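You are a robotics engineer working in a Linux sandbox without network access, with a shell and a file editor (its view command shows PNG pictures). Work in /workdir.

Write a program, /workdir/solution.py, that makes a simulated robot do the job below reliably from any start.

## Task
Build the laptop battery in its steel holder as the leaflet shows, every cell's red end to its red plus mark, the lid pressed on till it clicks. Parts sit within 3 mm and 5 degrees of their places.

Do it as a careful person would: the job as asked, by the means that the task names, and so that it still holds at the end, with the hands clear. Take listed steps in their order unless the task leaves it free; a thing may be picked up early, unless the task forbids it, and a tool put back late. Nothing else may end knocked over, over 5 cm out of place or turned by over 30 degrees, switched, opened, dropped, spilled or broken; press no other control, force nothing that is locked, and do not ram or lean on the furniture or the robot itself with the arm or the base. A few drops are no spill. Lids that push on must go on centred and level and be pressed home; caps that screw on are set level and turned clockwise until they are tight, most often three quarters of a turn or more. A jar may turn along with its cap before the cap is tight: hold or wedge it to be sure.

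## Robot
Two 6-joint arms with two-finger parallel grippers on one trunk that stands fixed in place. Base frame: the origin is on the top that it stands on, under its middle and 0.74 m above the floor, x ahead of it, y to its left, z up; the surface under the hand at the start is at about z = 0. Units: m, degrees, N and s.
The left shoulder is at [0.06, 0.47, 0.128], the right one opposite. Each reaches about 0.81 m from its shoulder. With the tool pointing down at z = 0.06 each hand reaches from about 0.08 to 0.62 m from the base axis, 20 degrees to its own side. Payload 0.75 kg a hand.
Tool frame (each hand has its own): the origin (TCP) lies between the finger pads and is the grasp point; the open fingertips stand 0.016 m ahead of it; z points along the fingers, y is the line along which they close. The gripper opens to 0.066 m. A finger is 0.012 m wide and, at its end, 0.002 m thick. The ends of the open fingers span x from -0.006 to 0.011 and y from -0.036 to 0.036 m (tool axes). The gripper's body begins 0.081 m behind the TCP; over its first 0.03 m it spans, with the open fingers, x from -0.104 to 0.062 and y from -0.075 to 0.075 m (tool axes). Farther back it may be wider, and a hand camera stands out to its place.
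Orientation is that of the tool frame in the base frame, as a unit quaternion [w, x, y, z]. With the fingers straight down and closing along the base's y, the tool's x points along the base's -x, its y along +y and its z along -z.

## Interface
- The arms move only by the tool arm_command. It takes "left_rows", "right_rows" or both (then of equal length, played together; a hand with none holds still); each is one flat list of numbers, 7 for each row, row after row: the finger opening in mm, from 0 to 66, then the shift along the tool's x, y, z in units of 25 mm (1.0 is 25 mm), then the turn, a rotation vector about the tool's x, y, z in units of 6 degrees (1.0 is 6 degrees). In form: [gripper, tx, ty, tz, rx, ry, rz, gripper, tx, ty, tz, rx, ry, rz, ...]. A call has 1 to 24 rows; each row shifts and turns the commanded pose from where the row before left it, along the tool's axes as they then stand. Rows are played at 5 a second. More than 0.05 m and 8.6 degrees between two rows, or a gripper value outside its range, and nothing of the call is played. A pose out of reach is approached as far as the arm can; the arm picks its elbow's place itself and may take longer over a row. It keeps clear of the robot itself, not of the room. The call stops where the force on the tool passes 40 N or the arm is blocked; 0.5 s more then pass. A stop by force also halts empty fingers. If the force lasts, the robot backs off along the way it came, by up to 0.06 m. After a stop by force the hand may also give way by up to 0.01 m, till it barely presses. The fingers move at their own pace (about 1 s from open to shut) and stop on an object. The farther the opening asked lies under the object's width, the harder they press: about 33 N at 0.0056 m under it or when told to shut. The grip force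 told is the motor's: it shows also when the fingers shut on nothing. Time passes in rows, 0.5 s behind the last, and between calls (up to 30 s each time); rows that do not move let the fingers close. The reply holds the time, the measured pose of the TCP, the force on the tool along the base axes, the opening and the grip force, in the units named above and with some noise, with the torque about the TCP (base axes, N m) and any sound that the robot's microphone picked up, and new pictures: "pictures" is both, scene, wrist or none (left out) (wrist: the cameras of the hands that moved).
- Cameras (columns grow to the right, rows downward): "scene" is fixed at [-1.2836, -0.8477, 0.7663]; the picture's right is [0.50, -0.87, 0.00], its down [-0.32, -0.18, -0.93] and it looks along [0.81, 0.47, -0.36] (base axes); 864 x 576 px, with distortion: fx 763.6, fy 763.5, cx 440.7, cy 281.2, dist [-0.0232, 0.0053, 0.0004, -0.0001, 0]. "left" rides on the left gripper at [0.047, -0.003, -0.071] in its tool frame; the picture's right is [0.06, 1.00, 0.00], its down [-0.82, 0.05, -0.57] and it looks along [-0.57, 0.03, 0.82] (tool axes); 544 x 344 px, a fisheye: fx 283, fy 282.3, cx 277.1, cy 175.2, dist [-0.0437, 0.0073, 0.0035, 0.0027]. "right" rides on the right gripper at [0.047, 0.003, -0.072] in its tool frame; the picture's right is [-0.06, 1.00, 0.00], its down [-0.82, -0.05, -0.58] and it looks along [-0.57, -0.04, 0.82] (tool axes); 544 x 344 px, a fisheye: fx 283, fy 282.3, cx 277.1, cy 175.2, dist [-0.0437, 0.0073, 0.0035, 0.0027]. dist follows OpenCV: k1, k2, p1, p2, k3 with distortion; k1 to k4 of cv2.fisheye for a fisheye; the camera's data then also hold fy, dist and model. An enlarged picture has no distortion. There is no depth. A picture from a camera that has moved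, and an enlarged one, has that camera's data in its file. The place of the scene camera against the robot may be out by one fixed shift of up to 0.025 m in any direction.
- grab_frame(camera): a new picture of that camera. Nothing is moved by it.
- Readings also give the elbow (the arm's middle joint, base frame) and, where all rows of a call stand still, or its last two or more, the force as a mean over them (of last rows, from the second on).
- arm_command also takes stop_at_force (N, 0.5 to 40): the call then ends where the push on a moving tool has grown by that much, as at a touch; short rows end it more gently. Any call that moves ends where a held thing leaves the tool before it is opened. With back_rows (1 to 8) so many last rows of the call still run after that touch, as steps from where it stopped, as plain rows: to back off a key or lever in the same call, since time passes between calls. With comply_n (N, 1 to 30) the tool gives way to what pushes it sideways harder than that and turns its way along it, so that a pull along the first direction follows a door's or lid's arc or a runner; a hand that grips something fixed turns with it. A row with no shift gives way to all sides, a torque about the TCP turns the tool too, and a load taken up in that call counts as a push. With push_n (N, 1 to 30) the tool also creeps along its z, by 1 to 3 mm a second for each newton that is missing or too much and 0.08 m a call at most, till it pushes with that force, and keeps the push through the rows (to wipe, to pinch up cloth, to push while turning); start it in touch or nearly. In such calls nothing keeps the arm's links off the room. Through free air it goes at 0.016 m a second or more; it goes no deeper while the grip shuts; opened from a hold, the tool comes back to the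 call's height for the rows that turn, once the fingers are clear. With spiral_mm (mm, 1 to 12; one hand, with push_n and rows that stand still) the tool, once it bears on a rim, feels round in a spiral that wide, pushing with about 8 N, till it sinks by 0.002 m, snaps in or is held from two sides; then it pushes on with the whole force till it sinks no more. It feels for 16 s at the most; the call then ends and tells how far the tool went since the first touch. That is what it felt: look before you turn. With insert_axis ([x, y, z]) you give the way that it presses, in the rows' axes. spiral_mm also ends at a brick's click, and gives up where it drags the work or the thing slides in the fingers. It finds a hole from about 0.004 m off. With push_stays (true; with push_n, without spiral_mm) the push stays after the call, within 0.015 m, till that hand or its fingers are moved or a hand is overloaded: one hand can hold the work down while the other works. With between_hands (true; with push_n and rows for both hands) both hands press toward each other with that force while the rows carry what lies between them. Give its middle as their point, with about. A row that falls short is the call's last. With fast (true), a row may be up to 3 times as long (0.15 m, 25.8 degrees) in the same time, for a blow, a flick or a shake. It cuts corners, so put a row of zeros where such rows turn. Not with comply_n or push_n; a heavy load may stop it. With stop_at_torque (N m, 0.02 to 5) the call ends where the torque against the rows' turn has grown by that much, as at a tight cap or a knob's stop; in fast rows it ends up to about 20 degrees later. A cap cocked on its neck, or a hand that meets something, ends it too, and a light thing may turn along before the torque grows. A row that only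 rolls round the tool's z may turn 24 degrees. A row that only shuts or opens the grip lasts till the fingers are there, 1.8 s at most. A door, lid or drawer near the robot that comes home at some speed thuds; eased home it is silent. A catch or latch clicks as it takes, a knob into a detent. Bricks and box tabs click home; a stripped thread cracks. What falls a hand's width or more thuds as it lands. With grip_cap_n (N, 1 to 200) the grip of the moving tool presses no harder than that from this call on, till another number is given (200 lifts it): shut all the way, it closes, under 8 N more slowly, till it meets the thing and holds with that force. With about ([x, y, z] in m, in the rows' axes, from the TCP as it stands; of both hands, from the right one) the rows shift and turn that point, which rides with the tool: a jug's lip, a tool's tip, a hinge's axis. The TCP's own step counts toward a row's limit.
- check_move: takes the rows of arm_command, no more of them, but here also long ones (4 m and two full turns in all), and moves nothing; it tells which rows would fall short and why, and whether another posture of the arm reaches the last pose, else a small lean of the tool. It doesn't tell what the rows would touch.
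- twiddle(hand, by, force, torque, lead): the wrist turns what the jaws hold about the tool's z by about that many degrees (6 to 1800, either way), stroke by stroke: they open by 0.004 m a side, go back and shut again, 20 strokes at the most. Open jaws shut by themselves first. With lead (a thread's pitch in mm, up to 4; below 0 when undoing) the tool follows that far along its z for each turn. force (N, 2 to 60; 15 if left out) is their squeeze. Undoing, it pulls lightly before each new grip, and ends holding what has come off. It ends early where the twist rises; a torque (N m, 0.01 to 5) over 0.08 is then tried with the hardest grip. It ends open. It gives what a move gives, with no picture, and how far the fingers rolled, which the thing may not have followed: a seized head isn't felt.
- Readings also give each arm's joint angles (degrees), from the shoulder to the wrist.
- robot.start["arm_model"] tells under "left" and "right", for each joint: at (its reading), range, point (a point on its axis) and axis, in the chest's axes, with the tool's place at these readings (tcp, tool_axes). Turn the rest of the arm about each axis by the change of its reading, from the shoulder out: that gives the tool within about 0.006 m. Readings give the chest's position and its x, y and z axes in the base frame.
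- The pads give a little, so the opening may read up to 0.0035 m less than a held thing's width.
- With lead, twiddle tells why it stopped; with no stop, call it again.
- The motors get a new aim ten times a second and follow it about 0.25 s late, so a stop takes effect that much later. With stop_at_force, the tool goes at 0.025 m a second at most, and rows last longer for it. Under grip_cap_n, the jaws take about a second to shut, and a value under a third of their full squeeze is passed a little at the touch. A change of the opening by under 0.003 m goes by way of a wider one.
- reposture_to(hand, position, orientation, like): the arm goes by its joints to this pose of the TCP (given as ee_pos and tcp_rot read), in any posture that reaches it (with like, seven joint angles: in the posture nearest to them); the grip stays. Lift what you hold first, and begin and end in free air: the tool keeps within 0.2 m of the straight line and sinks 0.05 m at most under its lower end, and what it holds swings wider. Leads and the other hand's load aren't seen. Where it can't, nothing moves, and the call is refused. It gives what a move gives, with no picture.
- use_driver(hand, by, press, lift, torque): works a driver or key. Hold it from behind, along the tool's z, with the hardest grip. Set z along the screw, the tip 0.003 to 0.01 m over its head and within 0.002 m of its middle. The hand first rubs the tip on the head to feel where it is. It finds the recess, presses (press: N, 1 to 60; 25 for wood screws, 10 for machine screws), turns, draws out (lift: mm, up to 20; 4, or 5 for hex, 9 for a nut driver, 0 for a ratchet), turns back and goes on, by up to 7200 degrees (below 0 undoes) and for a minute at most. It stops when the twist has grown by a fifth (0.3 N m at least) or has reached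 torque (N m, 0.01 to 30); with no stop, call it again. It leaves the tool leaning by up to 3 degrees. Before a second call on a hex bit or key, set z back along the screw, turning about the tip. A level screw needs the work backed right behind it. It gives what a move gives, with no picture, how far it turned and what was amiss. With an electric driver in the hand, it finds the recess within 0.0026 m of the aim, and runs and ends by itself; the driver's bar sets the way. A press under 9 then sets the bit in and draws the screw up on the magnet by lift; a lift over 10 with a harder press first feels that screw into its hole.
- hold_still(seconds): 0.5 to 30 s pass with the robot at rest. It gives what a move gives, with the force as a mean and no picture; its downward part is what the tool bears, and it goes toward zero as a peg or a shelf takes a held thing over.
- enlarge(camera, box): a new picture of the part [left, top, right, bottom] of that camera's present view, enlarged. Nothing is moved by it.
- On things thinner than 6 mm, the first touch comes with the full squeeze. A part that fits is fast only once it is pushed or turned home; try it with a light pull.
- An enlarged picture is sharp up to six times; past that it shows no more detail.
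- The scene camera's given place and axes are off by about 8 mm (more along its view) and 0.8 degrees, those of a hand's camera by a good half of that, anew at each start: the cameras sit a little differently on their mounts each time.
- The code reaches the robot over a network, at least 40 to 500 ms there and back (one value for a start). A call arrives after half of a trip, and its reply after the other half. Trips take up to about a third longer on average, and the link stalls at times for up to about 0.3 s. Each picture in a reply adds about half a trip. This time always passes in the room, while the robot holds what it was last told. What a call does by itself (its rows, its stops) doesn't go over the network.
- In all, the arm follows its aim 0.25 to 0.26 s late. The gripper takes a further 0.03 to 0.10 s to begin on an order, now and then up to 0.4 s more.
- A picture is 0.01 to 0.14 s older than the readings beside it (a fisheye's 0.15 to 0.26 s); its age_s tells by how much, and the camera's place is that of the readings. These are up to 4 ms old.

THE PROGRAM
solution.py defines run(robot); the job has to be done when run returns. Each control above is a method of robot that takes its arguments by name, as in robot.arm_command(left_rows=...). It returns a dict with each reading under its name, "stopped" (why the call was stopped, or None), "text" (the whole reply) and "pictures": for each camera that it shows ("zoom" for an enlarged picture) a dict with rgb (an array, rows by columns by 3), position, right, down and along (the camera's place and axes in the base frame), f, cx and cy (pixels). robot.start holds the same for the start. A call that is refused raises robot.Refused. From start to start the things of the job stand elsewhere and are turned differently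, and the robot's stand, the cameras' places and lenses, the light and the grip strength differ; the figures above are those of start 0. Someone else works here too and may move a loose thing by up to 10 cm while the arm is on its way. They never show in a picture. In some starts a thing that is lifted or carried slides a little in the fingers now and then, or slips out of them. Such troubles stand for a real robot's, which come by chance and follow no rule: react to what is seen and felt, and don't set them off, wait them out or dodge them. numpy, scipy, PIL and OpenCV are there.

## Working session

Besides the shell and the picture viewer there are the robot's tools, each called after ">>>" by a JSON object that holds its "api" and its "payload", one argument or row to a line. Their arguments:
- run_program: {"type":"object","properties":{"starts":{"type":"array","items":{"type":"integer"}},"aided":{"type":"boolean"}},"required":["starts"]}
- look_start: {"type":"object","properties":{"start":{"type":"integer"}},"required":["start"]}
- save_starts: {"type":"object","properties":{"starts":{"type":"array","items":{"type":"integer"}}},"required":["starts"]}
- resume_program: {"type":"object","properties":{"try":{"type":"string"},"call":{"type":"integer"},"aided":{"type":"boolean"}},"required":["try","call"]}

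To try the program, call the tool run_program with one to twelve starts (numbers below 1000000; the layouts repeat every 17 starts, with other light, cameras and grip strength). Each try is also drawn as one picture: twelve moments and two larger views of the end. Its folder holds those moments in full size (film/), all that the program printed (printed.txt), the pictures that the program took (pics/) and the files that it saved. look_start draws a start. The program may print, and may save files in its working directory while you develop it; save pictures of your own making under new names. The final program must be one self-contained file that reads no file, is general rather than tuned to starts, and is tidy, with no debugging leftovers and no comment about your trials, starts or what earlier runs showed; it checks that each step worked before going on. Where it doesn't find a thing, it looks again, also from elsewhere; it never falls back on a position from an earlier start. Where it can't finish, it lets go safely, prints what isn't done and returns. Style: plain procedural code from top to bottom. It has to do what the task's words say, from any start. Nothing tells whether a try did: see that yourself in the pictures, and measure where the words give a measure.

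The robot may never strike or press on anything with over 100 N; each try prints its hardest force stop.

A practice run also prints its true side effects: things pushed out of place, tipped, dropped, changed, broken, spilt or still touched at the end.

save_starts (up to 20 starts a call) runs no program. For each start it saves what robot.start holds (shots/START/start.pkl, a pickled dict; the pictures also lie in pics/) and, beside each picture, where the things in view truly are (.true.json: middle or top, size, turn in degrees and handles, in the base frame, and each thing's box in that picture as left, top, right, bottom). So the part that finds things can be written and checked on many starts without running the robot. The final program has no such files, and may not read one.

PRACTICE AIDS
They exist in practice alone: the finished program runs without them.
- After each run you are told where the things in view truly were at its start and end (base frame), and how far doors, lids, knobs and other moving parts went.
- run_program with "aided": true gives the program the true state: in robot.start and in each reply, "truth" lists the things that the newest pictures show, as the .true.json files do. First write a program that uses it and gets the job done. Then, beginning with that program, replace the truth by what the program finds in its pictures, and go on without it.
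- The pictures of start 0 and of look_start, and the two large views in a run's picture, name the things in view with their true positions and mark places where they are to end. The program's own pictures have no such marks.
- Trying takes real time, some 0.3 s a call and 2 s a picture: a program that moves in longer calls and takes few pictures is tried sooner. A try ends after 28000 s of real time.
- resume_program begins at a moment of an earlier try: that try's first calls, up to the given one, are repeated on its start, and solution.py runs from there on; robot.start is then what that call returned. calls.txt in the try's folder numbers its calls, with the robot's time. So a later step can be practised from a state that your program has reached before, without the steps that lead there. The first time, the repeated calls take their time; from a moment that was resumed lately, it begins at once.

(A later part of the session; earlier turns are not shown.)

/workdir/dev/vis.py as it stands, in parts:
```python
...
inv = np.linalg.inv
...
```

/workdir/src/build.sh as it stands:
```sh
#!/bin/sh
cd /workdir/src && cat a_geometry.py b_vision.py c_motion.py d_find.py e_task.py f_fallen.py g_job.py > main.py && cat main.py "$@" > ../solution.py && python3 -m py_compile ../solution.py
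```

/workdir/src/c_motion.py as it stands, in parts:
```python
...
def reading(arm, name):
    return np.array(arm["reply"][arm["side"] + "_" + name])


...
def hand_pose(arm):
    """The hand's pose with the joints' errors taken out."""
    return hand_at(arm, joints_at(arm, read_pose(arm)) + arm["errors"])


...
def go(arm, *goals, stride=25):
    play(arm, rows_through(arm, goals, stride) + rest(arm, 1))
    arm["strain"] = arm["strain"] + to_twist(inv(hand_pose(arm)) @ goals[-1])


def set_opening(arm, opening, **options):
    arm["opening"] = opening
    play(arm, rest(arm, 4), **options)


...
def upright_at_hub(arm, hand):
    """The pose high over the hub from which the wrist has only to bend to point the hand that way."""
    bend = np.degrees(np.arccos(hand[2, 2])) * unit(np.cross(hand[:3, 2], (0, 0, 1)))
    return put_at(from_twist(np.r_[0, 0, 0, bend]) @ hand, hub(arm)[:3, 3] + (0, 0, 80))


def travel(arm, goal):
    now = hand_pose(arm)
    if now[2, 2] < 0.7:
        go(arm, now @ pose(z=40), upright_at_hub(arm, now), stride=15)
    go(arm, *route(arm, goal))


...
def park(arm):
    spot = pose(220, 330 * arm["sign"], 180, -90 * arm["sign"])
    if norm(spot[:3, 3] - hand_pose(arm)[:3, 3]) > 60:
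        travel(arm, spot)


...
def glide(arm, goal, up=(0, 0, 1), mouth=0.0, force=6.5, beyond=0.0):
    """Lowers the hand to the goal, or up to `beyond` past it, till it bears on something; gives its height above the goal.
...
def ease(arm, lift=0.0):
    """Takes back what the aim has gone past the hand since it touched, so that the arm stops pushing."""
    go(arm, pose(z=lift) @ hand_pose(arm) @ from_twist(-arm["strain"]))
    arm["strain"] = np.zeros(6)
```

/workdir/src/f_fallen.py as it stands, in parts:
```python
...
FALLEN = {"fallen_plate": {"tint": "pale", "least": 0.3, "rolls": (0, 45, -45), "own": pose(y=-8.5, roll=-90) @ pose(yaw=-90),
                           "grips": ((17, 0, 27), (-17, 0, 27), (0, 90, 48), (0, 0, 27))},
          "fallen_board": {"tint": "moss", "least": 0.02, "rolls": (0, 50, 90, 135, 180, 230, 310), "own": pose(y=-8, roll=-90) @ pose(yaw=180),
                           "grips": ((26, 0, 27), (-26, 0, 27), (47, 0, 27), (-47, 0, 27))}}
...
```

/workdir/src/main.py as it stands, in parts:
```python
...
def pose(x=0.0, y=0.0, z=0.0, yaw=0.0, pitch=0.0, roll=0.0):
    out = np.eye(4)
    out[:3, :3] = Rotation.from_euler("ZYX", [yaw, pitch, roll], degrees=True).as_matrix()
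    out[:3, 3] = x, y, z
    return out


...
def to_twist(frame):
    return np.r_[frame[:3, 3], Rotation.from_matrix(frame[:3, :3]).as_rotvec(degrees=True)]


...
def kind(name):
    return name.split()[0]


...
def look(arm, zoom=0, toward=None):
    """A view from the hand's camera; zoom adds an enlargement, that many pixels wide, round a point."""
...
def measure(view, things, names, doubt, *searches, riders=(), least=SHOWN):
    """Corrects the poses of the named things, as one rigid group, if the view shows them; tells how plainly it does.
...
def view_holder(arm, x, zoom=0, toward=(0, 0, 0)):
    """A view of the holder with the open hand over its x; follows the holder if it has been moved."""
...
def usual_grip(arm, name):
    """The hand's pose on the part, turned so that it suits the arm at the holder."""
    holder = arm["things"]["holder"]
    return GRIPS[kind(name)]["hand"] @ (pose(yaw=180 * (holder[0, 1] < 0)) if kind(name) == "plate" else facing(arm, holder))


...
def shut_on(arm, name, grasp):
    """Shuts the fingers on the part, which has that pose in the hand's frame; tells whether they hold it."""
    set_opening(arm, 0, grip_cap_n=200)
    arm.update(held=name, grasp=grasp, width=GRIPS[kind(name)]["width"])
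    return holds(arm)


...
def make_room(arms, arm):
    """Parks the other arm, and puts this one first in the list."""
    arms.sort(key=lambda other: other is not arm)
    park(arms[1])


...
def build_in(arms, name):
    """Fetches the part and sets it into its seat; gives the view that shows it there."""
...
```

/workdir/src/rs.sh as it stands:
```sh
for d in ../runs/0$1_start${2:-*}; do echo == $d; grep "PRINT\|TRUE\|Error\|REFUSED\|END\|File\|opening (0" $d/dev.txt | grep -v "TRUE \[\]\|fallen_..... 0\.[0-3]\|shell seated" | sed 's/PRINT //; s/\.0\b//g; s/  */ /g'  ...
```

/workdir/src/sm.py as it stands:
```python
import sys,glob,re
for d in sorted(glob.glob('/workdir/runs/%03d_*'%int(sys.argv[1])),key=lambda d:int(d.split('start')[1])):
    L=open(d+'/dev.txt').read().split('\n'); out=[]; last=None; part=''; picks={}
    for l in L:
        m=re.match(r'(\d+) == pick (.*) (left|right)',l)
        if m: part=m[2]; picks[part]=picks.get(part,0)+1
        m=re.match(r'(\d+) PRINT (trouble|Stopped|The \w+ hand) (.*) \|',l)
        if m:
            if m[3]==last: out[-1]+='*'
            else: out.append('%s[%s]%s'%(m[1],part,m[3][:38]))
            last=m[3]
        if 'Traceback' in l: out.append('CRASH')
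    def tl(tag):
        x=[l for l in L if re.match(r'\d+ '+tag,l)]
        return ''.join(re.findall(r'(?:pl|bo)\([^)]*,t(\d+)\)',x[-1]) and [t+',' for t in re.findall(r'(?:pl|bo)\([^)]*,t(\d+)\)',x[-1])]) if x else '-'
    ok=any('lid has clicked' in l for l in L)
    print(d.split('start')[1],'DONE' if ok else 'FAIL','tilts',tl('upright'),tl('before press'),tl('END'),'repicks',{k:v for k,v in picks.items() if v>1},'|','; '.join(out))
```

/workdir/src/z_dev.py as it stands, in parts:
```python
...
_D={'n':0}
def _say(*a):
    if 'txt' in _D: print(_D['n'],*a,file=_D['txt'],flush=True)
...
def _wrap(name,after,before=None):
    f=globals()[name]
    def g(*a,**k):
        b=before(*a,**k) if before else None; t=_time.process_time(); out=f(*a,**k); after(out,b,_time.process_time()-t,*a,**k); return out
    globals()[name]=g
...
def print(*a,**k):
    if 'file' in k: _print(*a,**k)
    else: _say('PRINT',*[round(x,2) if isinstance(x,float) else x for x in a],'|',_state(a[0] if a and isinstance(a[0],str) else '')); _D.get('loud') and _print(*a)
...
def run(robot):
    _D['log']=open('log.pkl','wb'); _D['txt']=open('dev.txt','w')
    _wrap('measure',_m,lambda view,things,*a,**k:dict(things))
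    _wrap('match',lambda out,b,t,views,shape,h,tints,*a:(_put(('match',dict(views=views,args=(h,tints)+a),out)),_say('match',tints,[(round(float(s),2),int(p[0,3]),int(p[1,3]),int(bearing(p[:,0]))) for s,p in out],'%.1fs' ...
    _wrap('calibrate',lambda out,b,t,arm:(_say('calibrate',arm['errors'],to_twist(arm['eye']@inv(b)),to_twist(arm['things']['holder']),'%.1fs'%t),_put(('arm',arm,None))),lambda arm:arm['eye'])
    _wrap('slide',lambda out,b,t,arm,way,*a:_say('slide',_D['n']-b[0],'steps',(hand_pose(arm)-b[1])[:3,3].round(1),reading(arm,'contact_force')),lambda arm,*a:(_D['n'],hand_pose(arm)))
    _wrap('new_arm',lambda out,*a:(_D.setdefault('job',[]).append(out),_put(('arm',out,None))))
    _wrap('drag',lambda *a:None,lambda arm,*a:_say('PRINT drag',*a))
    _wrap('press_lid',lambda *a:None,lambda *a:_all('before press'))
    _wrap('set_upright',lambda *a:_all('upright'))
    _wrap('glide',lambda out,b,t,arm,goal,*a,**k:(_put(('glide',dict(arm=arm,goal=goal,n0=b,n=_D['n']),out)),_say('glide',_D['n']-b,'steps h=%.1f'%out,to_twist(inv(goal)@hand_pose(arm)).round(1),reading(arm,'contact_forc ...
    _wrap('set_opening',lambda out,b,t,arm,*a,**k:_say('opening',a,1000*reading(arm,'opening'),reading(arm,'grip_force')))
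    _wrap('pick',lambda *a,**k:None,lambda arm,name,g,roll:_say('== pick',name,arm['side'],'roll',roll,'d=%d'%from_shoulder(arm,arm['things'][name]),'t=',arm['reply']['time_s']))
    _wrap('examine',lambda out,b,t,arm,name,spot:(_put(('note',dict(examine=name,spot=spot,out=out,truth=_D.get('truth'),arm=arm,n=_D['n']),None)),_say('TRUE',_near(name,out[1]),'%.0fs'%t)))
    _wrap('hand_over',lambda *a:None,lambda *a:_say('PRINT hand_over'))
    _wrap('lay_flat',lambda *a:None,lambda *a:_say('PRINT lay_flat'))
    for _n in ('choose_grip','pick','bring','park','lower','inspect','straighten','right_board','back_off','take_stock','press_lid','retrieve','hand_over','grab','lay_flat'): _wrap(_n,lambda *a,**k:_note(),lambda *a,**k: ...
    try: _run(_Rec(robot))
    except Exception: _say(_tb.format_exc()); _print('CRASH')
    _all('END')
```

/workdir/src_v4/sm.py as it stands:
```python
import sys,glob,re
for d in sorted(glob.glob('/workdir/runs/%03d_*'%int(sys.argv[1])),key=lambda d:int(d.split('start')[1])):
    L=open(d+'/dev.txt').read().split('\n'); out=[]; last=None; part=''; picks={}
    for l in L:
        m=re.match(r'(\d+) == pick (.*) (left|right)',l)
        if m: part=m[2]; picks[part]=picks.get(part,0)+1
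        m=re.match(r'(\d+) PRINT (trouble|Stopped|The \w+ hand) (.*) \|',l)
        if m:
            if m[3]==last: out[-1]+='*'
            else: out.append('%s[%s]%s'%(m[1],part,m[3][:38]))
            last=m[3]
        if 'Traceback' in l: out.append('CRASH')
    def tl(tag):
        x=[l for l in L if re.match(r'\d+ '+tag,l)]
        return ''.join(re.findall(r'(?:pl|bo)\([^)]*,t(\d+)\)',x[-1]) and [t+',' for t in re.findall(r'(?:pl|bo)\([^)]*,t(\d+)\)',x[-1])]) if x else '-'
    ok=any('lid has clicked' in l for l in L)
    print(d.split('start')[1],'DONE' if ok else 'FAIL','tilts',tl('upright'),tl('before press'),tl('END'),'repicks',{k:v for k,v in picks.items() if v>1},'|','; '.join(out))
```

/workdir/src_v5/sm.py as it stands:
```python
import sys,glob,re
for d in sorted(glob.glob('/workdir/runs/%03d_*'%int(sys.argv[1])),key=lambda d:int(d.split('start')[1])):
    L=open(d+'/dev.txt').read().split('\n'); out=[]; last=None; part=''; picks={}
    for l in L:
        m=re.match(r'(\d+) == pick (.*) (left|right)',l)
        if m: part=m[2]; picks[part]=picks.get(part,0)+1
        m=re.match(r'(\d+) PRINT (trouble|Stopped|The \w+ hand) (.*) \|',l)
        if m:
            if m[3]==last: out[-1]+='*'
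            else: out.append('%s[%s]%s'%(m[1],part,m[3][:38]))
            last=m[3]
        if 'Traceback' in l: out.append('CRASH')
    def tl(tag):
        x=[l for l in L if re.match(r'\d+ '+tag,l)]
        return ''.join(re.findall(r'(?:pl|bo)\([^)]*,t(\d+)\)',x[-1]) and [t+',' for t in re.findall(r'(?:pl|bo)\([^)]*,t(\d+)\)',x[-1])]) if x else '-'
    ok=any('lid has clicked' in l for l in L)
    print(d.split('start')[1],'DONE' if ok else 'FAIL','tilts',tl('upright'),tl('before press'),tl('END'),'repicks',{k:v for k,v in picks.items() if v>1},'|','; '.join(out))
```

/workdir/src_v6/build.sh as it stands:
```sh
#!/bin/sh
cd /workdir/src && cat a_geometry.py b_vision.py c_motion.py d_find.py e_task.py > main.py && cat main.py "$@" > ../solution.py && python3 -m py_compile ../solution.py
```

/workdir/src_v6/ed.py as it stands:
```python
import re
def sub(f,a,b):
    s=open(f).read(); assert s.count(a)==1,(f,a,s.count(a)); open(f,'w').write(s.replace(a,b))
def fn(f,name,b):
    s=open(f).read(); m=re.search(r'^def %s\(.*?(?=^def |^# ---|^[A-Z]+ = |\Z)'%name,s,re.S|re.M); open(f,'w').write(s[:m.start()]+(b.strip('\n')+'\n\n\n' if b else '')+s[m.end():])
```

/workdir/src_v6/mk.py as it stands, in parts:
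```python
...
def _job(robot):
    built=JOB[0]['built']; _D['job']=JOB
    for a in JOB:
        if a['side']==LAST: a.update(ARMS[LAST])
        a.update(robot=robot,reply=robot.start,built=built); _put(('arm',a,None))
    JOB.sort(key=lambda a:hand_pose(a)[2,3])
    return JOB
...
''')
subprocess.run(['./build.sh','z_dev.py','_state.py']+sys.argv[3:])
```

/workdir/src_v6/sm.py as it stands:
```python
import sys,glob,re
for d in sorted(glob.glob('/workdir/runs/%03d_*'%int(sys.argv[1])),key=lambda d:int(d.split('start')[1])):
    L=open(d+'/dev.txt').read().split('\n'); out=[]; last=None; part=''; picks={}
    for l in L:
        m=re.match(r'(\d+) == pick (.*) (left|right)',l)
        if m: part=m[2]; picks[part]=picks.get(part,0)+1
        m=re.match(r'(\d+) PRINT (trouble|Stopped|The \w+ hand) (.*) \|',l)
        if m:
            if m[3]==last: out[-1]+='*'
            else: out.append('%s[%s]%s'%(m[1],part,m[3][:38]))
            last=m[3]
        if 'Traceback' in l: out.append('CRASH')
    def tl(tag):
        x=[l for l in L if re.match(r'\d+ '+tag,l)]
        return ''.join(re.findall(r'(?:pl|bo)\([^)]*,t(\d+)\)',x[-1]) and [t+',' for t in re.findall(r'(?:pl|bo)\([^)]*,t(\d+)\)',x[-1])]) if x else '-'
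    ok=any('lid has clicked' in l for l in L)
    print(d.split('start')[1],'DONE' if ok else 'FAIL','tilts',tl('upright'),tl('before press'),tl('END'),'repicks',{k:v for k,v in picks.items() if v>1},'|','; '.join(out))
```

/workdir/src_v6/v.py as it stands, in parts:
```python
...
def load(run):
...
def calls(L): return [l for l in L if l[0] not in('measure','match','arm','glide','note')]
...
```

```bash
cd /workdir/src; python3 sm.py 38; sh rs.sh 38
```

```text
17 FAIL tilts - -  repicks {} | 137[plate 1]induced; 260[plate 1]the hand cannot get there; 365[plate 1]plate 1 was not passed on*
18 FAIL tilts - -  repicks {} | 175[plate 1]induced; 233[plate 1]the hand cannot get there; 340[plate 1]plate 1 was not passed on; 444[plate 1]the hand cannot get there
19 FAIL tilts - -  repicks {'plate 1': 2} | 141[plate 1]induced; 264[plate 1]plate 1 was not gripped; 463[plate 1]the hand cannot get there; 571[plate 1]plate 1 was not passed on
20 FAIL tilts - -  repicks {} | 135[plate 1]induced; 191[plate 1]the hand cannot get there; 270[plate 1]stopped in row 2 (right hand): the hel; 343[plate 1]the hand cannot get there
== ../runs/038_start17
76 opening (0,) 54.199999999999996 30.5
133 opening (0,) 2.8 30.7
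136 induced drop plate 1 10 20 [ 158.28 -169.9 87.5 ]
137 trouble induced | 
158 TRUE [([142, -121, 2], -74, 81)] 1s
158 fallen_plate 0.78 [ 144. -122. 1. -0. -0. -165.] [0.02 0.5 0.87] | 
158 strip [0.32 0. 0.03] | 
182 opening (0,) 15.7 31.1
183 lay_flat
228 TRUE [([3, -222, 2], 0, 90)] 1s
228 fallen_plate 0.99 [ 3. -222. -0. -0. -0. -91.] [0. 0.03 1. ] | 
228 strip [0.42 0. 0.11] | 
249 opening (0,) 15.7 31.1
250 hand_over
260 trouble the hand cannot get there | 
262 lay_flat
305 TRUE [([5, -220, 2], 0, 90)] 1s
305 fallen_plate 0.97 [ 5. -220. 1. 0. 0. 89.] [-0. -0.09 1. ] | 
305 strip [0.06 0. 0.44] | 
327 opening (0,) 15.7 30.7
328 hand_over
344 opening (0,) 0 24.6
362 opening (0,) 0 24.1
365 trouble plate 1 was not passed on | 
367 lay_flat
411 TRUE [([4, -221, 2], 1, 90)] 1s
411 fallen_plate 0.97 [ 4. -221. 1. 0. 0. 90.] [-0.01 -0.13 0.99] | 
411 strip [0.07 0. 0.45] | 
434 opening (0,) 15.7 31.1
435 hand_over
448 opening (0,) 0 22.6
469 opening (0,) 0 21.1
472 trouble plate 1 was not passed on | 
472 END sh(-1,0,z18,t0) pl pl bo ce ce ce ce ce ce li
== ../runs/038_start18
77 opening (0,) 54.1 24
171 opening (0,) 2.7 23.9
174 induced drop plate 1 5 26 [ 60.59 147.61 84.68]
175 trouble induced | 
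196 TRUE [([59, 175, 2], 97, 90)] 1s
196 fallen_plate 0.99 [ 55. 178. 1. -0. -0. -172.] [0.07 0.04 1. ] | 
196 strip [0.27 0. 0.04] | 
219 opening (0,) 16.2 24
220 hand_over
233 trouble the hand cannot get there | 
235 lay_flat
280 TRUE [([81, 217, 2], -1, 90)] 1s
280 fallen_plate 0.98 [ 75. 219. 1. 0. 0. 89.] [0.01 0.04 1. ] | 
280 strip [0.24 0. 0.1 ] | 
302 opening (0,) 16 24.2
303 hand_over
317 opening (0,) 0 16.3
337 opening (0,) 0 16.7
340 trouble plate 1 was not passed on | 
342 lay_flat
386 TRUE [([80, 218, 2], -1, 90)] 1s
386 fallen_plate 0.91 [ 75. 220. 3. 0. 0. 89.] [0.08 0.08 0.99] | 
386 strip [0.25 0. 0.11] | 
411 opening (0,) 16 23.6
412 hand_over
426 opening (0,) 0 19
444 trouble the hand cannot get there | 
444 END sh(-0,1,z18,t0) pl pl bo ce ce ce ce ce ce li
== ../runs/038_start19
82 opening (0,) 53.900000000000006 33
137 opening (0,) 2.4 32.6
140 induced drop plate 1 1 19 [ 194.88 -181.07 70.01]
141 trouble induced | 
162 fallen_plate 0.43 [267. 137. 6. 0. 0. 97.] [ 0.73 -0.12 0.67] | 
207 fallen_plate 0.54 [ 184. 79. 15. -0. -0. -104.] [ 0.2 -0.39 0.9 ] | 
264 opening (0,) 9.5 33.4
264 trouble plate 1 was not gripped | 
287 TRUE [([201, -173, 4], 92, 106)] 1s
287 fallen_plate 0.93 [ 207. -164. 6. 0. 0. 3.] [-0.01 -0.42 0.91] | 
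287 strip [0.32 0. 0.02] | 
310 opening (0,) 5.6 33
334 TRUE [([203, -170, 2], -88, 90)] 1s
334 fallen_plate 0.9 [ 209. -161. 3. 0. 0. 3.] [0. 0.28 0.96] | 
334 strip [0.3 0. 0.08] | 
358 opening (0,) 38.800000000000004 32.8
359 lay_flat
403 TRUE [([3, -189, 2], -90, 90)] 1s
403 fallen_plate 0.98 [ 6. -183. 1. -0. -0. -179.] [ 0.01 -0.05 1. ] | 
403 strip [0.06 0. 0.22] | 
425 opening (0,) 15.7 33.3
426 hand_over
444 opening (0,) 0 23.1
463 trouble the hand cannot get there | 
465 lay_flat
509 TRUE [([4, -190, 2], 0, 90)] 1s
509 fallen_plate 0.99 [ 6. -183. -1. 0. 0. -90.] [-0. -0. 1.] | 
509 strip [0.2 0. 0.36] | 
530 opening (0,) 15.7 33.5
531 hand_over
546 opening (0,) 0 24.9
567 opening (0,) 0 23.4
571 trouble plate 1 was not passed on | 
571 END sh(-1,-0,z18,t0) pl pl bo ce ce ce ce ce ce li
== ../runs/038_start20
75 opening (0,) 53.900000000000006 28.5
131 opening (0,) 2.7 28.7
134 induced drop plate 1 4 20 [ 190.76 -184.03 86.71]
135 trouble induced | 
155 TRUE [([180, -197, 6], 179, 99), ([216, -206, 14], -91, 3)] 1s
155 fallen_plate 0.99 [ 181. -191. 4. 0. 0. 53.] [ 0.12 -0.02 0.99] | 
155 strip [0.31 0. 0.03] | 
178 opening (0,) 15.7 28.9
179 hand_over
191 trouble the hand cannot get there | 
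193 lay_flat
238 TRUE [([6, -165, 2], 0, 90)] 1s
238 fallen_plate 0.98 [ 4. -160. -1. 0. 0. 90.] [-0. -0. 1.] | 
238 strip [0.38 0. 0.16] | 
261 opening (0,) 16 28.9
262 hand_over
270 trouble stopped in row 2 (right hand): the held thing left the tool; the commanded pose is now the measured one | 
292 TRUE [([87, -111, 2], 175, 90)] 1s
292 fallen_plate 0.99 [ 86. -105. -0. 0. 0. 78.] [0.01 0.1 1. ] | 
292 strip [0.06 0. 0.35] | 
314 opening (0,) 15.9 28.8
315 hand_over
328 opening (0,) 0 21.2
343 trouble the hand cannot get there | 
343 END sh(-1,0,z18,t0) pl pl bo ce ce ce ce ce ce li
```

```bash
cd /workdir/src; awk '$1>=250 && $1<=260 || $1>=328 && $1<=345' ../runs/038_start17/dev.txt | grep -v "measure holder 1\|measure shell" | cut -c1-260 | head -20; cat > q.py <<'E'
from v import *
C=calls(load('38:17'))
for n in list(range(254,261))+list(range(332,337)):
    r=C[n][2]; print(n,r['right_ee_pos'],r['right_joint angles'],r['left_ee_pos'],[x['centre'] for x in r.get('truth',[]) if 'plate' in x['name']])
E
python3 q.py
```

```text
250 PRINT hand_over
253 measure holder 2 0.96 [-0.9  0.1 -0.3 -0.1  0.1 -0. ] 0.4s
256 TEXT None right hand out of reach, approached as far as the arm can: row 8 (row 8: the arm can't take that pose from this posture; short by 0.013 m and 7.0 degrees)
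257 measure holder 2 0.82 [ 1.5  2.9  1.3  0.2  0.3 -0.9] 0.3s
260 TEXT None left hand out of reach, approached as far as the arm can: row 1 (row 1: the arm is stretched; short by 0.011 m and 0.0 degrees)
260 PRINT trouble the hand cannot get there | 
328 PRINT hand_over
331 measure holder 2 0.96 [ 0.3  0.  -0.6 -0.   0.1 -0. ] 0.4s
334 TEXT None right hand out of reach, approached as far as the arm can: row 8 (row 8: the arm can't take that pose from this posture; short by 0.013 m and 7.0 degrees)
335 measure holder 2 0.81 [ 1.2  2.4  1.3  0.2  0.4 -0.8] 0.3s
337 TEXT None left hand out of reach, approached as far as the arm can: row 7 (row 7: the arm is stretched; short by 0.004 m and 0.0 degrees)
342 glide 5 steps h=20.9 [-6.3 29.  20.9 -1.9  0.7  0.7] [ 0.1  8.5 10.4]
344 opening (0,) 0.0 24.6
254 [0.2139, -0.3225, 0.1973] [40.5, -27.6, 0.0, 122.4, 3.6, 85.2, -49.4] [0.219, 0.3334, 0.1932] [[0.217, -0.311, 0.183], [0.185, -0.2, 0.014]]
255 [0.1538, -0.2162, 0.1676] [68.9, -15.4, 0.0, 118.1, 1.2, 77.3, -95.5] [0.2193, 0.3329, 0.1943] [[0.145, -0.213, 0.152], [0.185, -0.2, 0.014]]
256 [0.1675, -0.1229, 0.1515] [71.8, -21.0, 0.0, 143.6, 29.6, 3.4, -120.0] [0.2194, 0.3328, 0.1946] [[0.153, -0.105, 0.14], [0.185, -0.2, 0.014]]
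257 [0.1674, -0.1229, 0.1513] [71.8, -21.0, 0.0, 143.6, 29.7, 3.4, -120.1] [0.2195, 0.3328, 0.1947] [[0.153, -0.105, 0.14], [0.185, -0.2, 0.014]]
258 [0.1663, -0.1228, 0.1505] [71.9, -20.9, 0.0, 143.8, 36.7, 3.4, -127.1] [0.161, 0.0918, 0.1327] [[0.151, -0.105, 0.139], [0.185, -0.2, 0.014]]
259 [0.1662, -0.1229, 0.1501] [71.9, -20.9, 0.0, 143.8, 36.8, 3.4, -127.2] [0.1509, -0.0645, 0.1858] [[0.151, -0.105, 0.138], [0.185, -0.2, 0.014]]
260 [0.1659, -0.1232, 0.1498] [71.9, -20.9, 0.0, 143.8, 36.8, 3.4, -127.2] [0.1508, -0.0646, 0.1858] [[0.151, -0.105, 0.138], [0.185, -0.2, 0.014]]
332 [0.2121, -0.3205, 0.1969] [41.2, -27.7, 0.0, 122.5, 3.5, 85.0, -49.1] [0.2164, 0.3301, 0.194] [[0.215, -0.309, 0.182], [0.185, -0.2, 0.014]]
333 [0.1561, -0.2177, 0.1666] [68.2, -15.5, 0.0, 118.4, 1.3, 77.0, -96.1] [0.2169, 0.3299, 0.195] [[0.148, -0.214, 0.151], [0.185, -0.2, 0.014]]
334 [0.1667, -0.1237, 0.1512] [72.0, -21.1, 0.0, 143.6, 24.2, 3.7, -115.0] [0.217, 0.33, 0.1952] [[0.152, -0.106, 0.139], [0.185, -0.2, 0.014]]
335 [0.1665, -0.1237, 0.1509] [72.0, -21.1, 0.0, 143.7, 25.0, 3.6, -115.6] [0.217, 0.33, 0.1953] [[0.152, -0.106, 0.139], [0.185, -0.2, 0.014]]
336 [0.1651, -0.1237, 0.1501] [72.0, -21.1, 0.0, 143.8, 33.7, 3.7, -124.4] [0.1663, 0.0932, 0.1322] [[0.15, -0.105, 0.138], [0.185, -0.2, 0.014]]
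```

```bash
cd /workdir/src; cat > q.py <<'E'
from ed import *
sub('c_motion.py','if now[2, 2] < 0.7:','if now[2, 2] < 0.82 and now[2, 3] > 120:')
fn('f_fallen.py','hand_over','''
def lean_in(arm, goal):
    """Leans the hand in over the holder, and gives the holder's pose as the arm sees it from there."""
    travel(arm, upright_at_hub(arm, goal))
    go(arm, goal)
    seen = {name: arm["things"][name] for name in ("holder", "shell")}
    measure(look(arm), seen, list(seen), (6, 6, 6, 1, 1, 1), (12, 12, 12, 0, 0, 0))
    return seen["holder"]


def hand_over(arms, name):
    """Holds the fallen part out, for the other hand to take by its top edge; the board's top edge is told by its width."""
    giver, taker = arms
    for _ in range(2):
        make_room(arms, taker)
        view_holder(taker, 0)
        make_room(arms, giver)
        offer = pose(np.clip(taker["things"]["holder"][0, 3], 150, 190), 0, 160, -90 * giver["sign"], -45)
        holder = lean_in(giver, offer @ pose(yaw=-90 * np.sign(giver["grasp"][1, 1])))
        held = inv(holder) @ hand_pose(giver) @ giver["grasp"]
        part, given_at = held @ FALLEN[giver["held"]]["own"], inv(giver["grasp"])[0, 3]
        part = part @ pose(yaw=180 * (kind(name) == "plate" and part[0, 0] < 0))
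        aside = -np.sign(given_at) * max(22 - abs(given_at), 0) * held[:3, 0]
        grip = pose(*aside @ part[:3, :3]) @ usual_grip(taker, name)
        arms.reverse()
        taker["opening"] = 24
        goal = lean_in(taker, taker["things"]["holder"] @ part @ grip @ pose(z=35)) @ part @ grip
        height = glide(taker, goal, goal[:3, 2], force=3)
        ease(taker)
        if shut_on(taker, name, inv(grip) @ pose(z=-height)):
            set_opening(giver, 30)
            giver["held"], taker["things"][name] = None, goal @ inv(grip)
            park(giver)
            return
        set_opening(taker, 24)
        taker["held"], giver["grasp"] = None, giver["grasp"] @ pose(yaw=180 * (name == "board"))
        park(taker)
    raise RuntimeError(f"{name} was not passed on")
''')
sub('z_dev.py',"    for _n in (","""    _wrap('lean_in',lambda out,b,t,arm,goal:_say('PRINT lean_in',arm['side'],reading(arm,'joint angles')[4:],to_twist(inv(arm['things']['holder'])@out).round(1),(arm['things']['holder']@inv(out)@hand_pose(arm)-hand_pose(arm))[:3,3].round(1)))
    _wrap('shut_on',lambda *a:None,lambda arm,*a:hand_pose(arm)[2,3]>100 and [look(x,200,hand_pose(x)[:3,3]) for x in _D['job']])
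    for _n in (""")
E
python3 q.py; cat > e14.py <<'E'
def _run(robot):
    arms=_job(robot); arms.sort(key=lambda a:not a['held']); hand_over(arms,'plate 1'); build_in(arms,'plate 1')
E
python3 -W ignore mk.py 36:20 183 e14.py
```

```text
(no output)
```

>>> {"api": "resume_program", "payload": {
  "try": "036_start20",
  "call": 183,
  "aided": true
}}

```text
start 20: the program ran to its end; ended at 567 s after 151 calls; force stops 0; side effects: none; picture: runs/039_start20/film.png
truly, at the start (base frame, m): steel battery holder middle [0.142, 0.008, 0.009], turned -76.0 degrees; lower battery shell middle [-0.023, -0.226, 0.006], turned -91.0 degrees; contact plate middle [0.217, -0.163, 0.014], turned -91.0 degrees; contact plate middle [0.217, -0.203, 0.014], turned -91.0 degrees; protection board middle [0.218, -0.291, 0.013], turned -91.0 degrees; lithium cell middle [0.085, 0.324, 0.014], turned -7.0 degrees; lithium cell middle [0.079, 0.274, 0.014], turned 173.0 degrees; lithium cell middle [0.074, 0.224, 0.014], turned -7.0 degrees; lithium cell middle [0.185, 0.312, 0.014], turned -7.0 degrees; lithium cell middle [0.179, 0.262, 0.014], turned -7.0 degrees; lithium cell middle [0.173, 0.213, 0.014], turned 173.0 degrees; battery lid middle [0.106, -0.284, 0.007], turned -96.0 degrees; slotted parts rack middle [0.216, -0.251, 0.007], turned -91.0 degrees; cell rack middle [0.129, 0.268, 0.004], turned -97.0 degrees; leaflet middle [0.387, -0.05, 0.133], turned -85.0 degrees
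truly, at the end (base frame, m): steel battery holder middle [0.142, 0.008, 0.009], turned -76.0 degrees; lower battery shell middle [0.143, 0.008, 0.018], turned -76.0 degrees; contact plate middle [0.13, 0.042, 0.023], turned 103.0 degrees; contact plate middle [0.217, -0.205, 0.014], turned -91.0 degrees; protection board middle [0.218, -0.293, 0.013], turned -91.0 degrees; lithium cell middle [0.085, 0.324, 0.014], turned -7.0 degrees; lithium cell middle [0.079, 0.274, 0.014], turned 173.0 degrees; lithium cell middle [0.074, 0.224, 0.014], turned -7.0 degrees; lithium cell middle [0.185, 0.312, 0.014], turned -7.0 degrees; lithium cell middle [0.179, 0.262, 0.014], turned -7.0 degrees; lithium cell middle [0.173, 0.213, 0.014], turned 173.0 degrees; battery lid middle [0.106, -0.284, 0.007], turned -96.0 degrees; slotted parts rack middle [0.216, -0.253, 0.007], turned -91.0 degrees; cell rack middle [0.129, 0.268, 0.004], turned -97.0 degrees; leaflet middle [0.387, -0.05, 0.133], turned -85.0 degrees
```

```bash
cd /workdir/src; grep -v "measure holder 1\|measure shell" ../runs/039_start20/dev.txt | cut -c1-200 | head -40
```

```text
0 PRINT hand_over
3 measure holder 2 0.97 [ 0.2  0.  -0.2 -0.1  0.1  0. ] 0.4s
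8 measure holder 2 0.92 [ 0.2  2.1  1.8  0.6  0.5 -0.7] 0.4s
8 PRINT lean_in right [  23.1   26.8 -124.2] [ 0.2  2.1  1.8  0.6  0.5 -0.7] [-0.7  1.4 -1.7]
12 measure holder 2 0.97 [-0.3  0.8  1.   0.  -0.4 -0. ] 0.3s
12 PRINT lean_in left [19.6 29.3 66.6] [-0.3  0.8  1.   0.  -0.4 -0. ] [-0.3 -1.8 -0.9]
32 glide 20 steps h=0.1 [-0.5  4.2  0.1  0.2 -0.1  0.2] [-0.7  2.4 -0.4]
38 opening (0,) 2.7 29.5
39 opening (30,) 29.9 0.1
45 measure plate 1 1 0.16 [0. 0. 0. 0. 0. 0.] 0.0s
45 measure holder 2 0.94 [-0.8  0.3 -0.5 -0.  -0.2  0.1] 0.3s
48 measure plate 1 1 0.20 [ 0.  0. -0.  0.  0.  0.] 0.1s
48 measure holder 2 0.89 [ 0.1  0.2 -0.  -0.2 -0.1  0.1] 0.4s
65 glide 17 steps h=4.6 [-0.2  0.1  4.6 -0.5 -0.1  0. ] [-0.7  1.   7.6]
70 measure plate 1 1 0.19 [-0.  0.  0.  0. -0. -0.] 0.1s
70 measure holder 2 0.89 [ 0.3  0.1 -0.1 -0.2 -0.2 -0.1] 0.4s
91 glide 21 steps h=4.8 [ 0.1  0.2  4.8 -1.9  0.1 -0.1] [-0.2  1.5  5.6]
96 measure plate 1 1 0.18 [-0. -0.  0.  0. -0. -0.] 0.1s
96 measure holder 2 0.89 [ 0.2 -0.3 -0.3 -0.2 -0.2 -0. ] 0.4s
116 glide 20 steps h=5.2 [ 0.2 -0.5  5.2 -2.   0.3  0.2] [-1.   1.3  6.5]
121 measure plate 1 1 0.18 [ 0.  0.  0. -0.  0. -0.] 0.1s
121 measure holder 2 0.89 [ 0.2  0.   0.  -0.2 -0.1  0.1] 0.4s
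145 glide 24 steps h=-2.1 [-0.9 -0.4 -2.1 -1.5  0.5  0. ] [-1.4  1.8  3.9]
147 opening (30,) 29.7 0.1
151 measure holder 2 0.88 [-0.3 -0.  -0.3 -0.4 -0.2 -0. ] 0.4s
151 measure plate 1 1 0.64 [ 0.3  2.9  2.8 -0.7 -2.1 -0.4] 0.1s
151 PRINT plate 1 seated [ 0.3  2.9  2.8 -0.7 -2.1 -0.4] 3.1 | (0,2,z23,t0)
151 END sh(0,1,z18,t0) pl(0,2,z23,t0) pl bo ce ce ce ce ce ce li
```

```bash
cd /workdir/src; ls; wc -l a_*.py b_*.py c_*.py d_*.py e_task.py f_*.py g_*.py z_dev.py; cat build.sh
```

```text
_state.py
a_geometry.py
b_vision.py
ba.py
ba2.py
bp.py
bt.py
bt2.py
build.sh
c_motion.py
cm.py
cs.py
d_find.py
dims.py
dr.py
e1.py
e10.py
e11.py
e12.py
e13.py
e14.py
e2.py
e3.py
e4.py
e5.py
e6.py
e7.py
e8.py
e9.py
e_task.py
ed.py
f_fallen.py
fs.py
g_job.py
gl.py
hs.py
jt.py
lay.py
ld.py
main.py
mk.py
nv.py
pl.py
q.py
raw.py
rc.py
rp.py
rs.sh
seed.py
sl.py
sm.py
st.py
t1.py
t10.py
t11.py
t12.py
t13.py
t2.py
t3.py
t4.py
t5.py
t6.py
t7.py
t8.py
t9.py
t9b.py
tr.py
v.py
z_dev.py
  170 a_geometry.py
  215 b_vision.py
  209 c_motion.py
  205 d_find.py
  266 e_task.py
  166 f_fallen.py
  203 g_job.py
   77 z_dev.py
 1511 total
#!/bin/sh
cd /workdir/src && cat a_geometry.py b_vision.py c_motion.py d_find.py e_task.py f_fallen.py g_job.py > main.py && cat main.py "$@" > ../solution.py && python3 -m py_compile ../solution.py
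```

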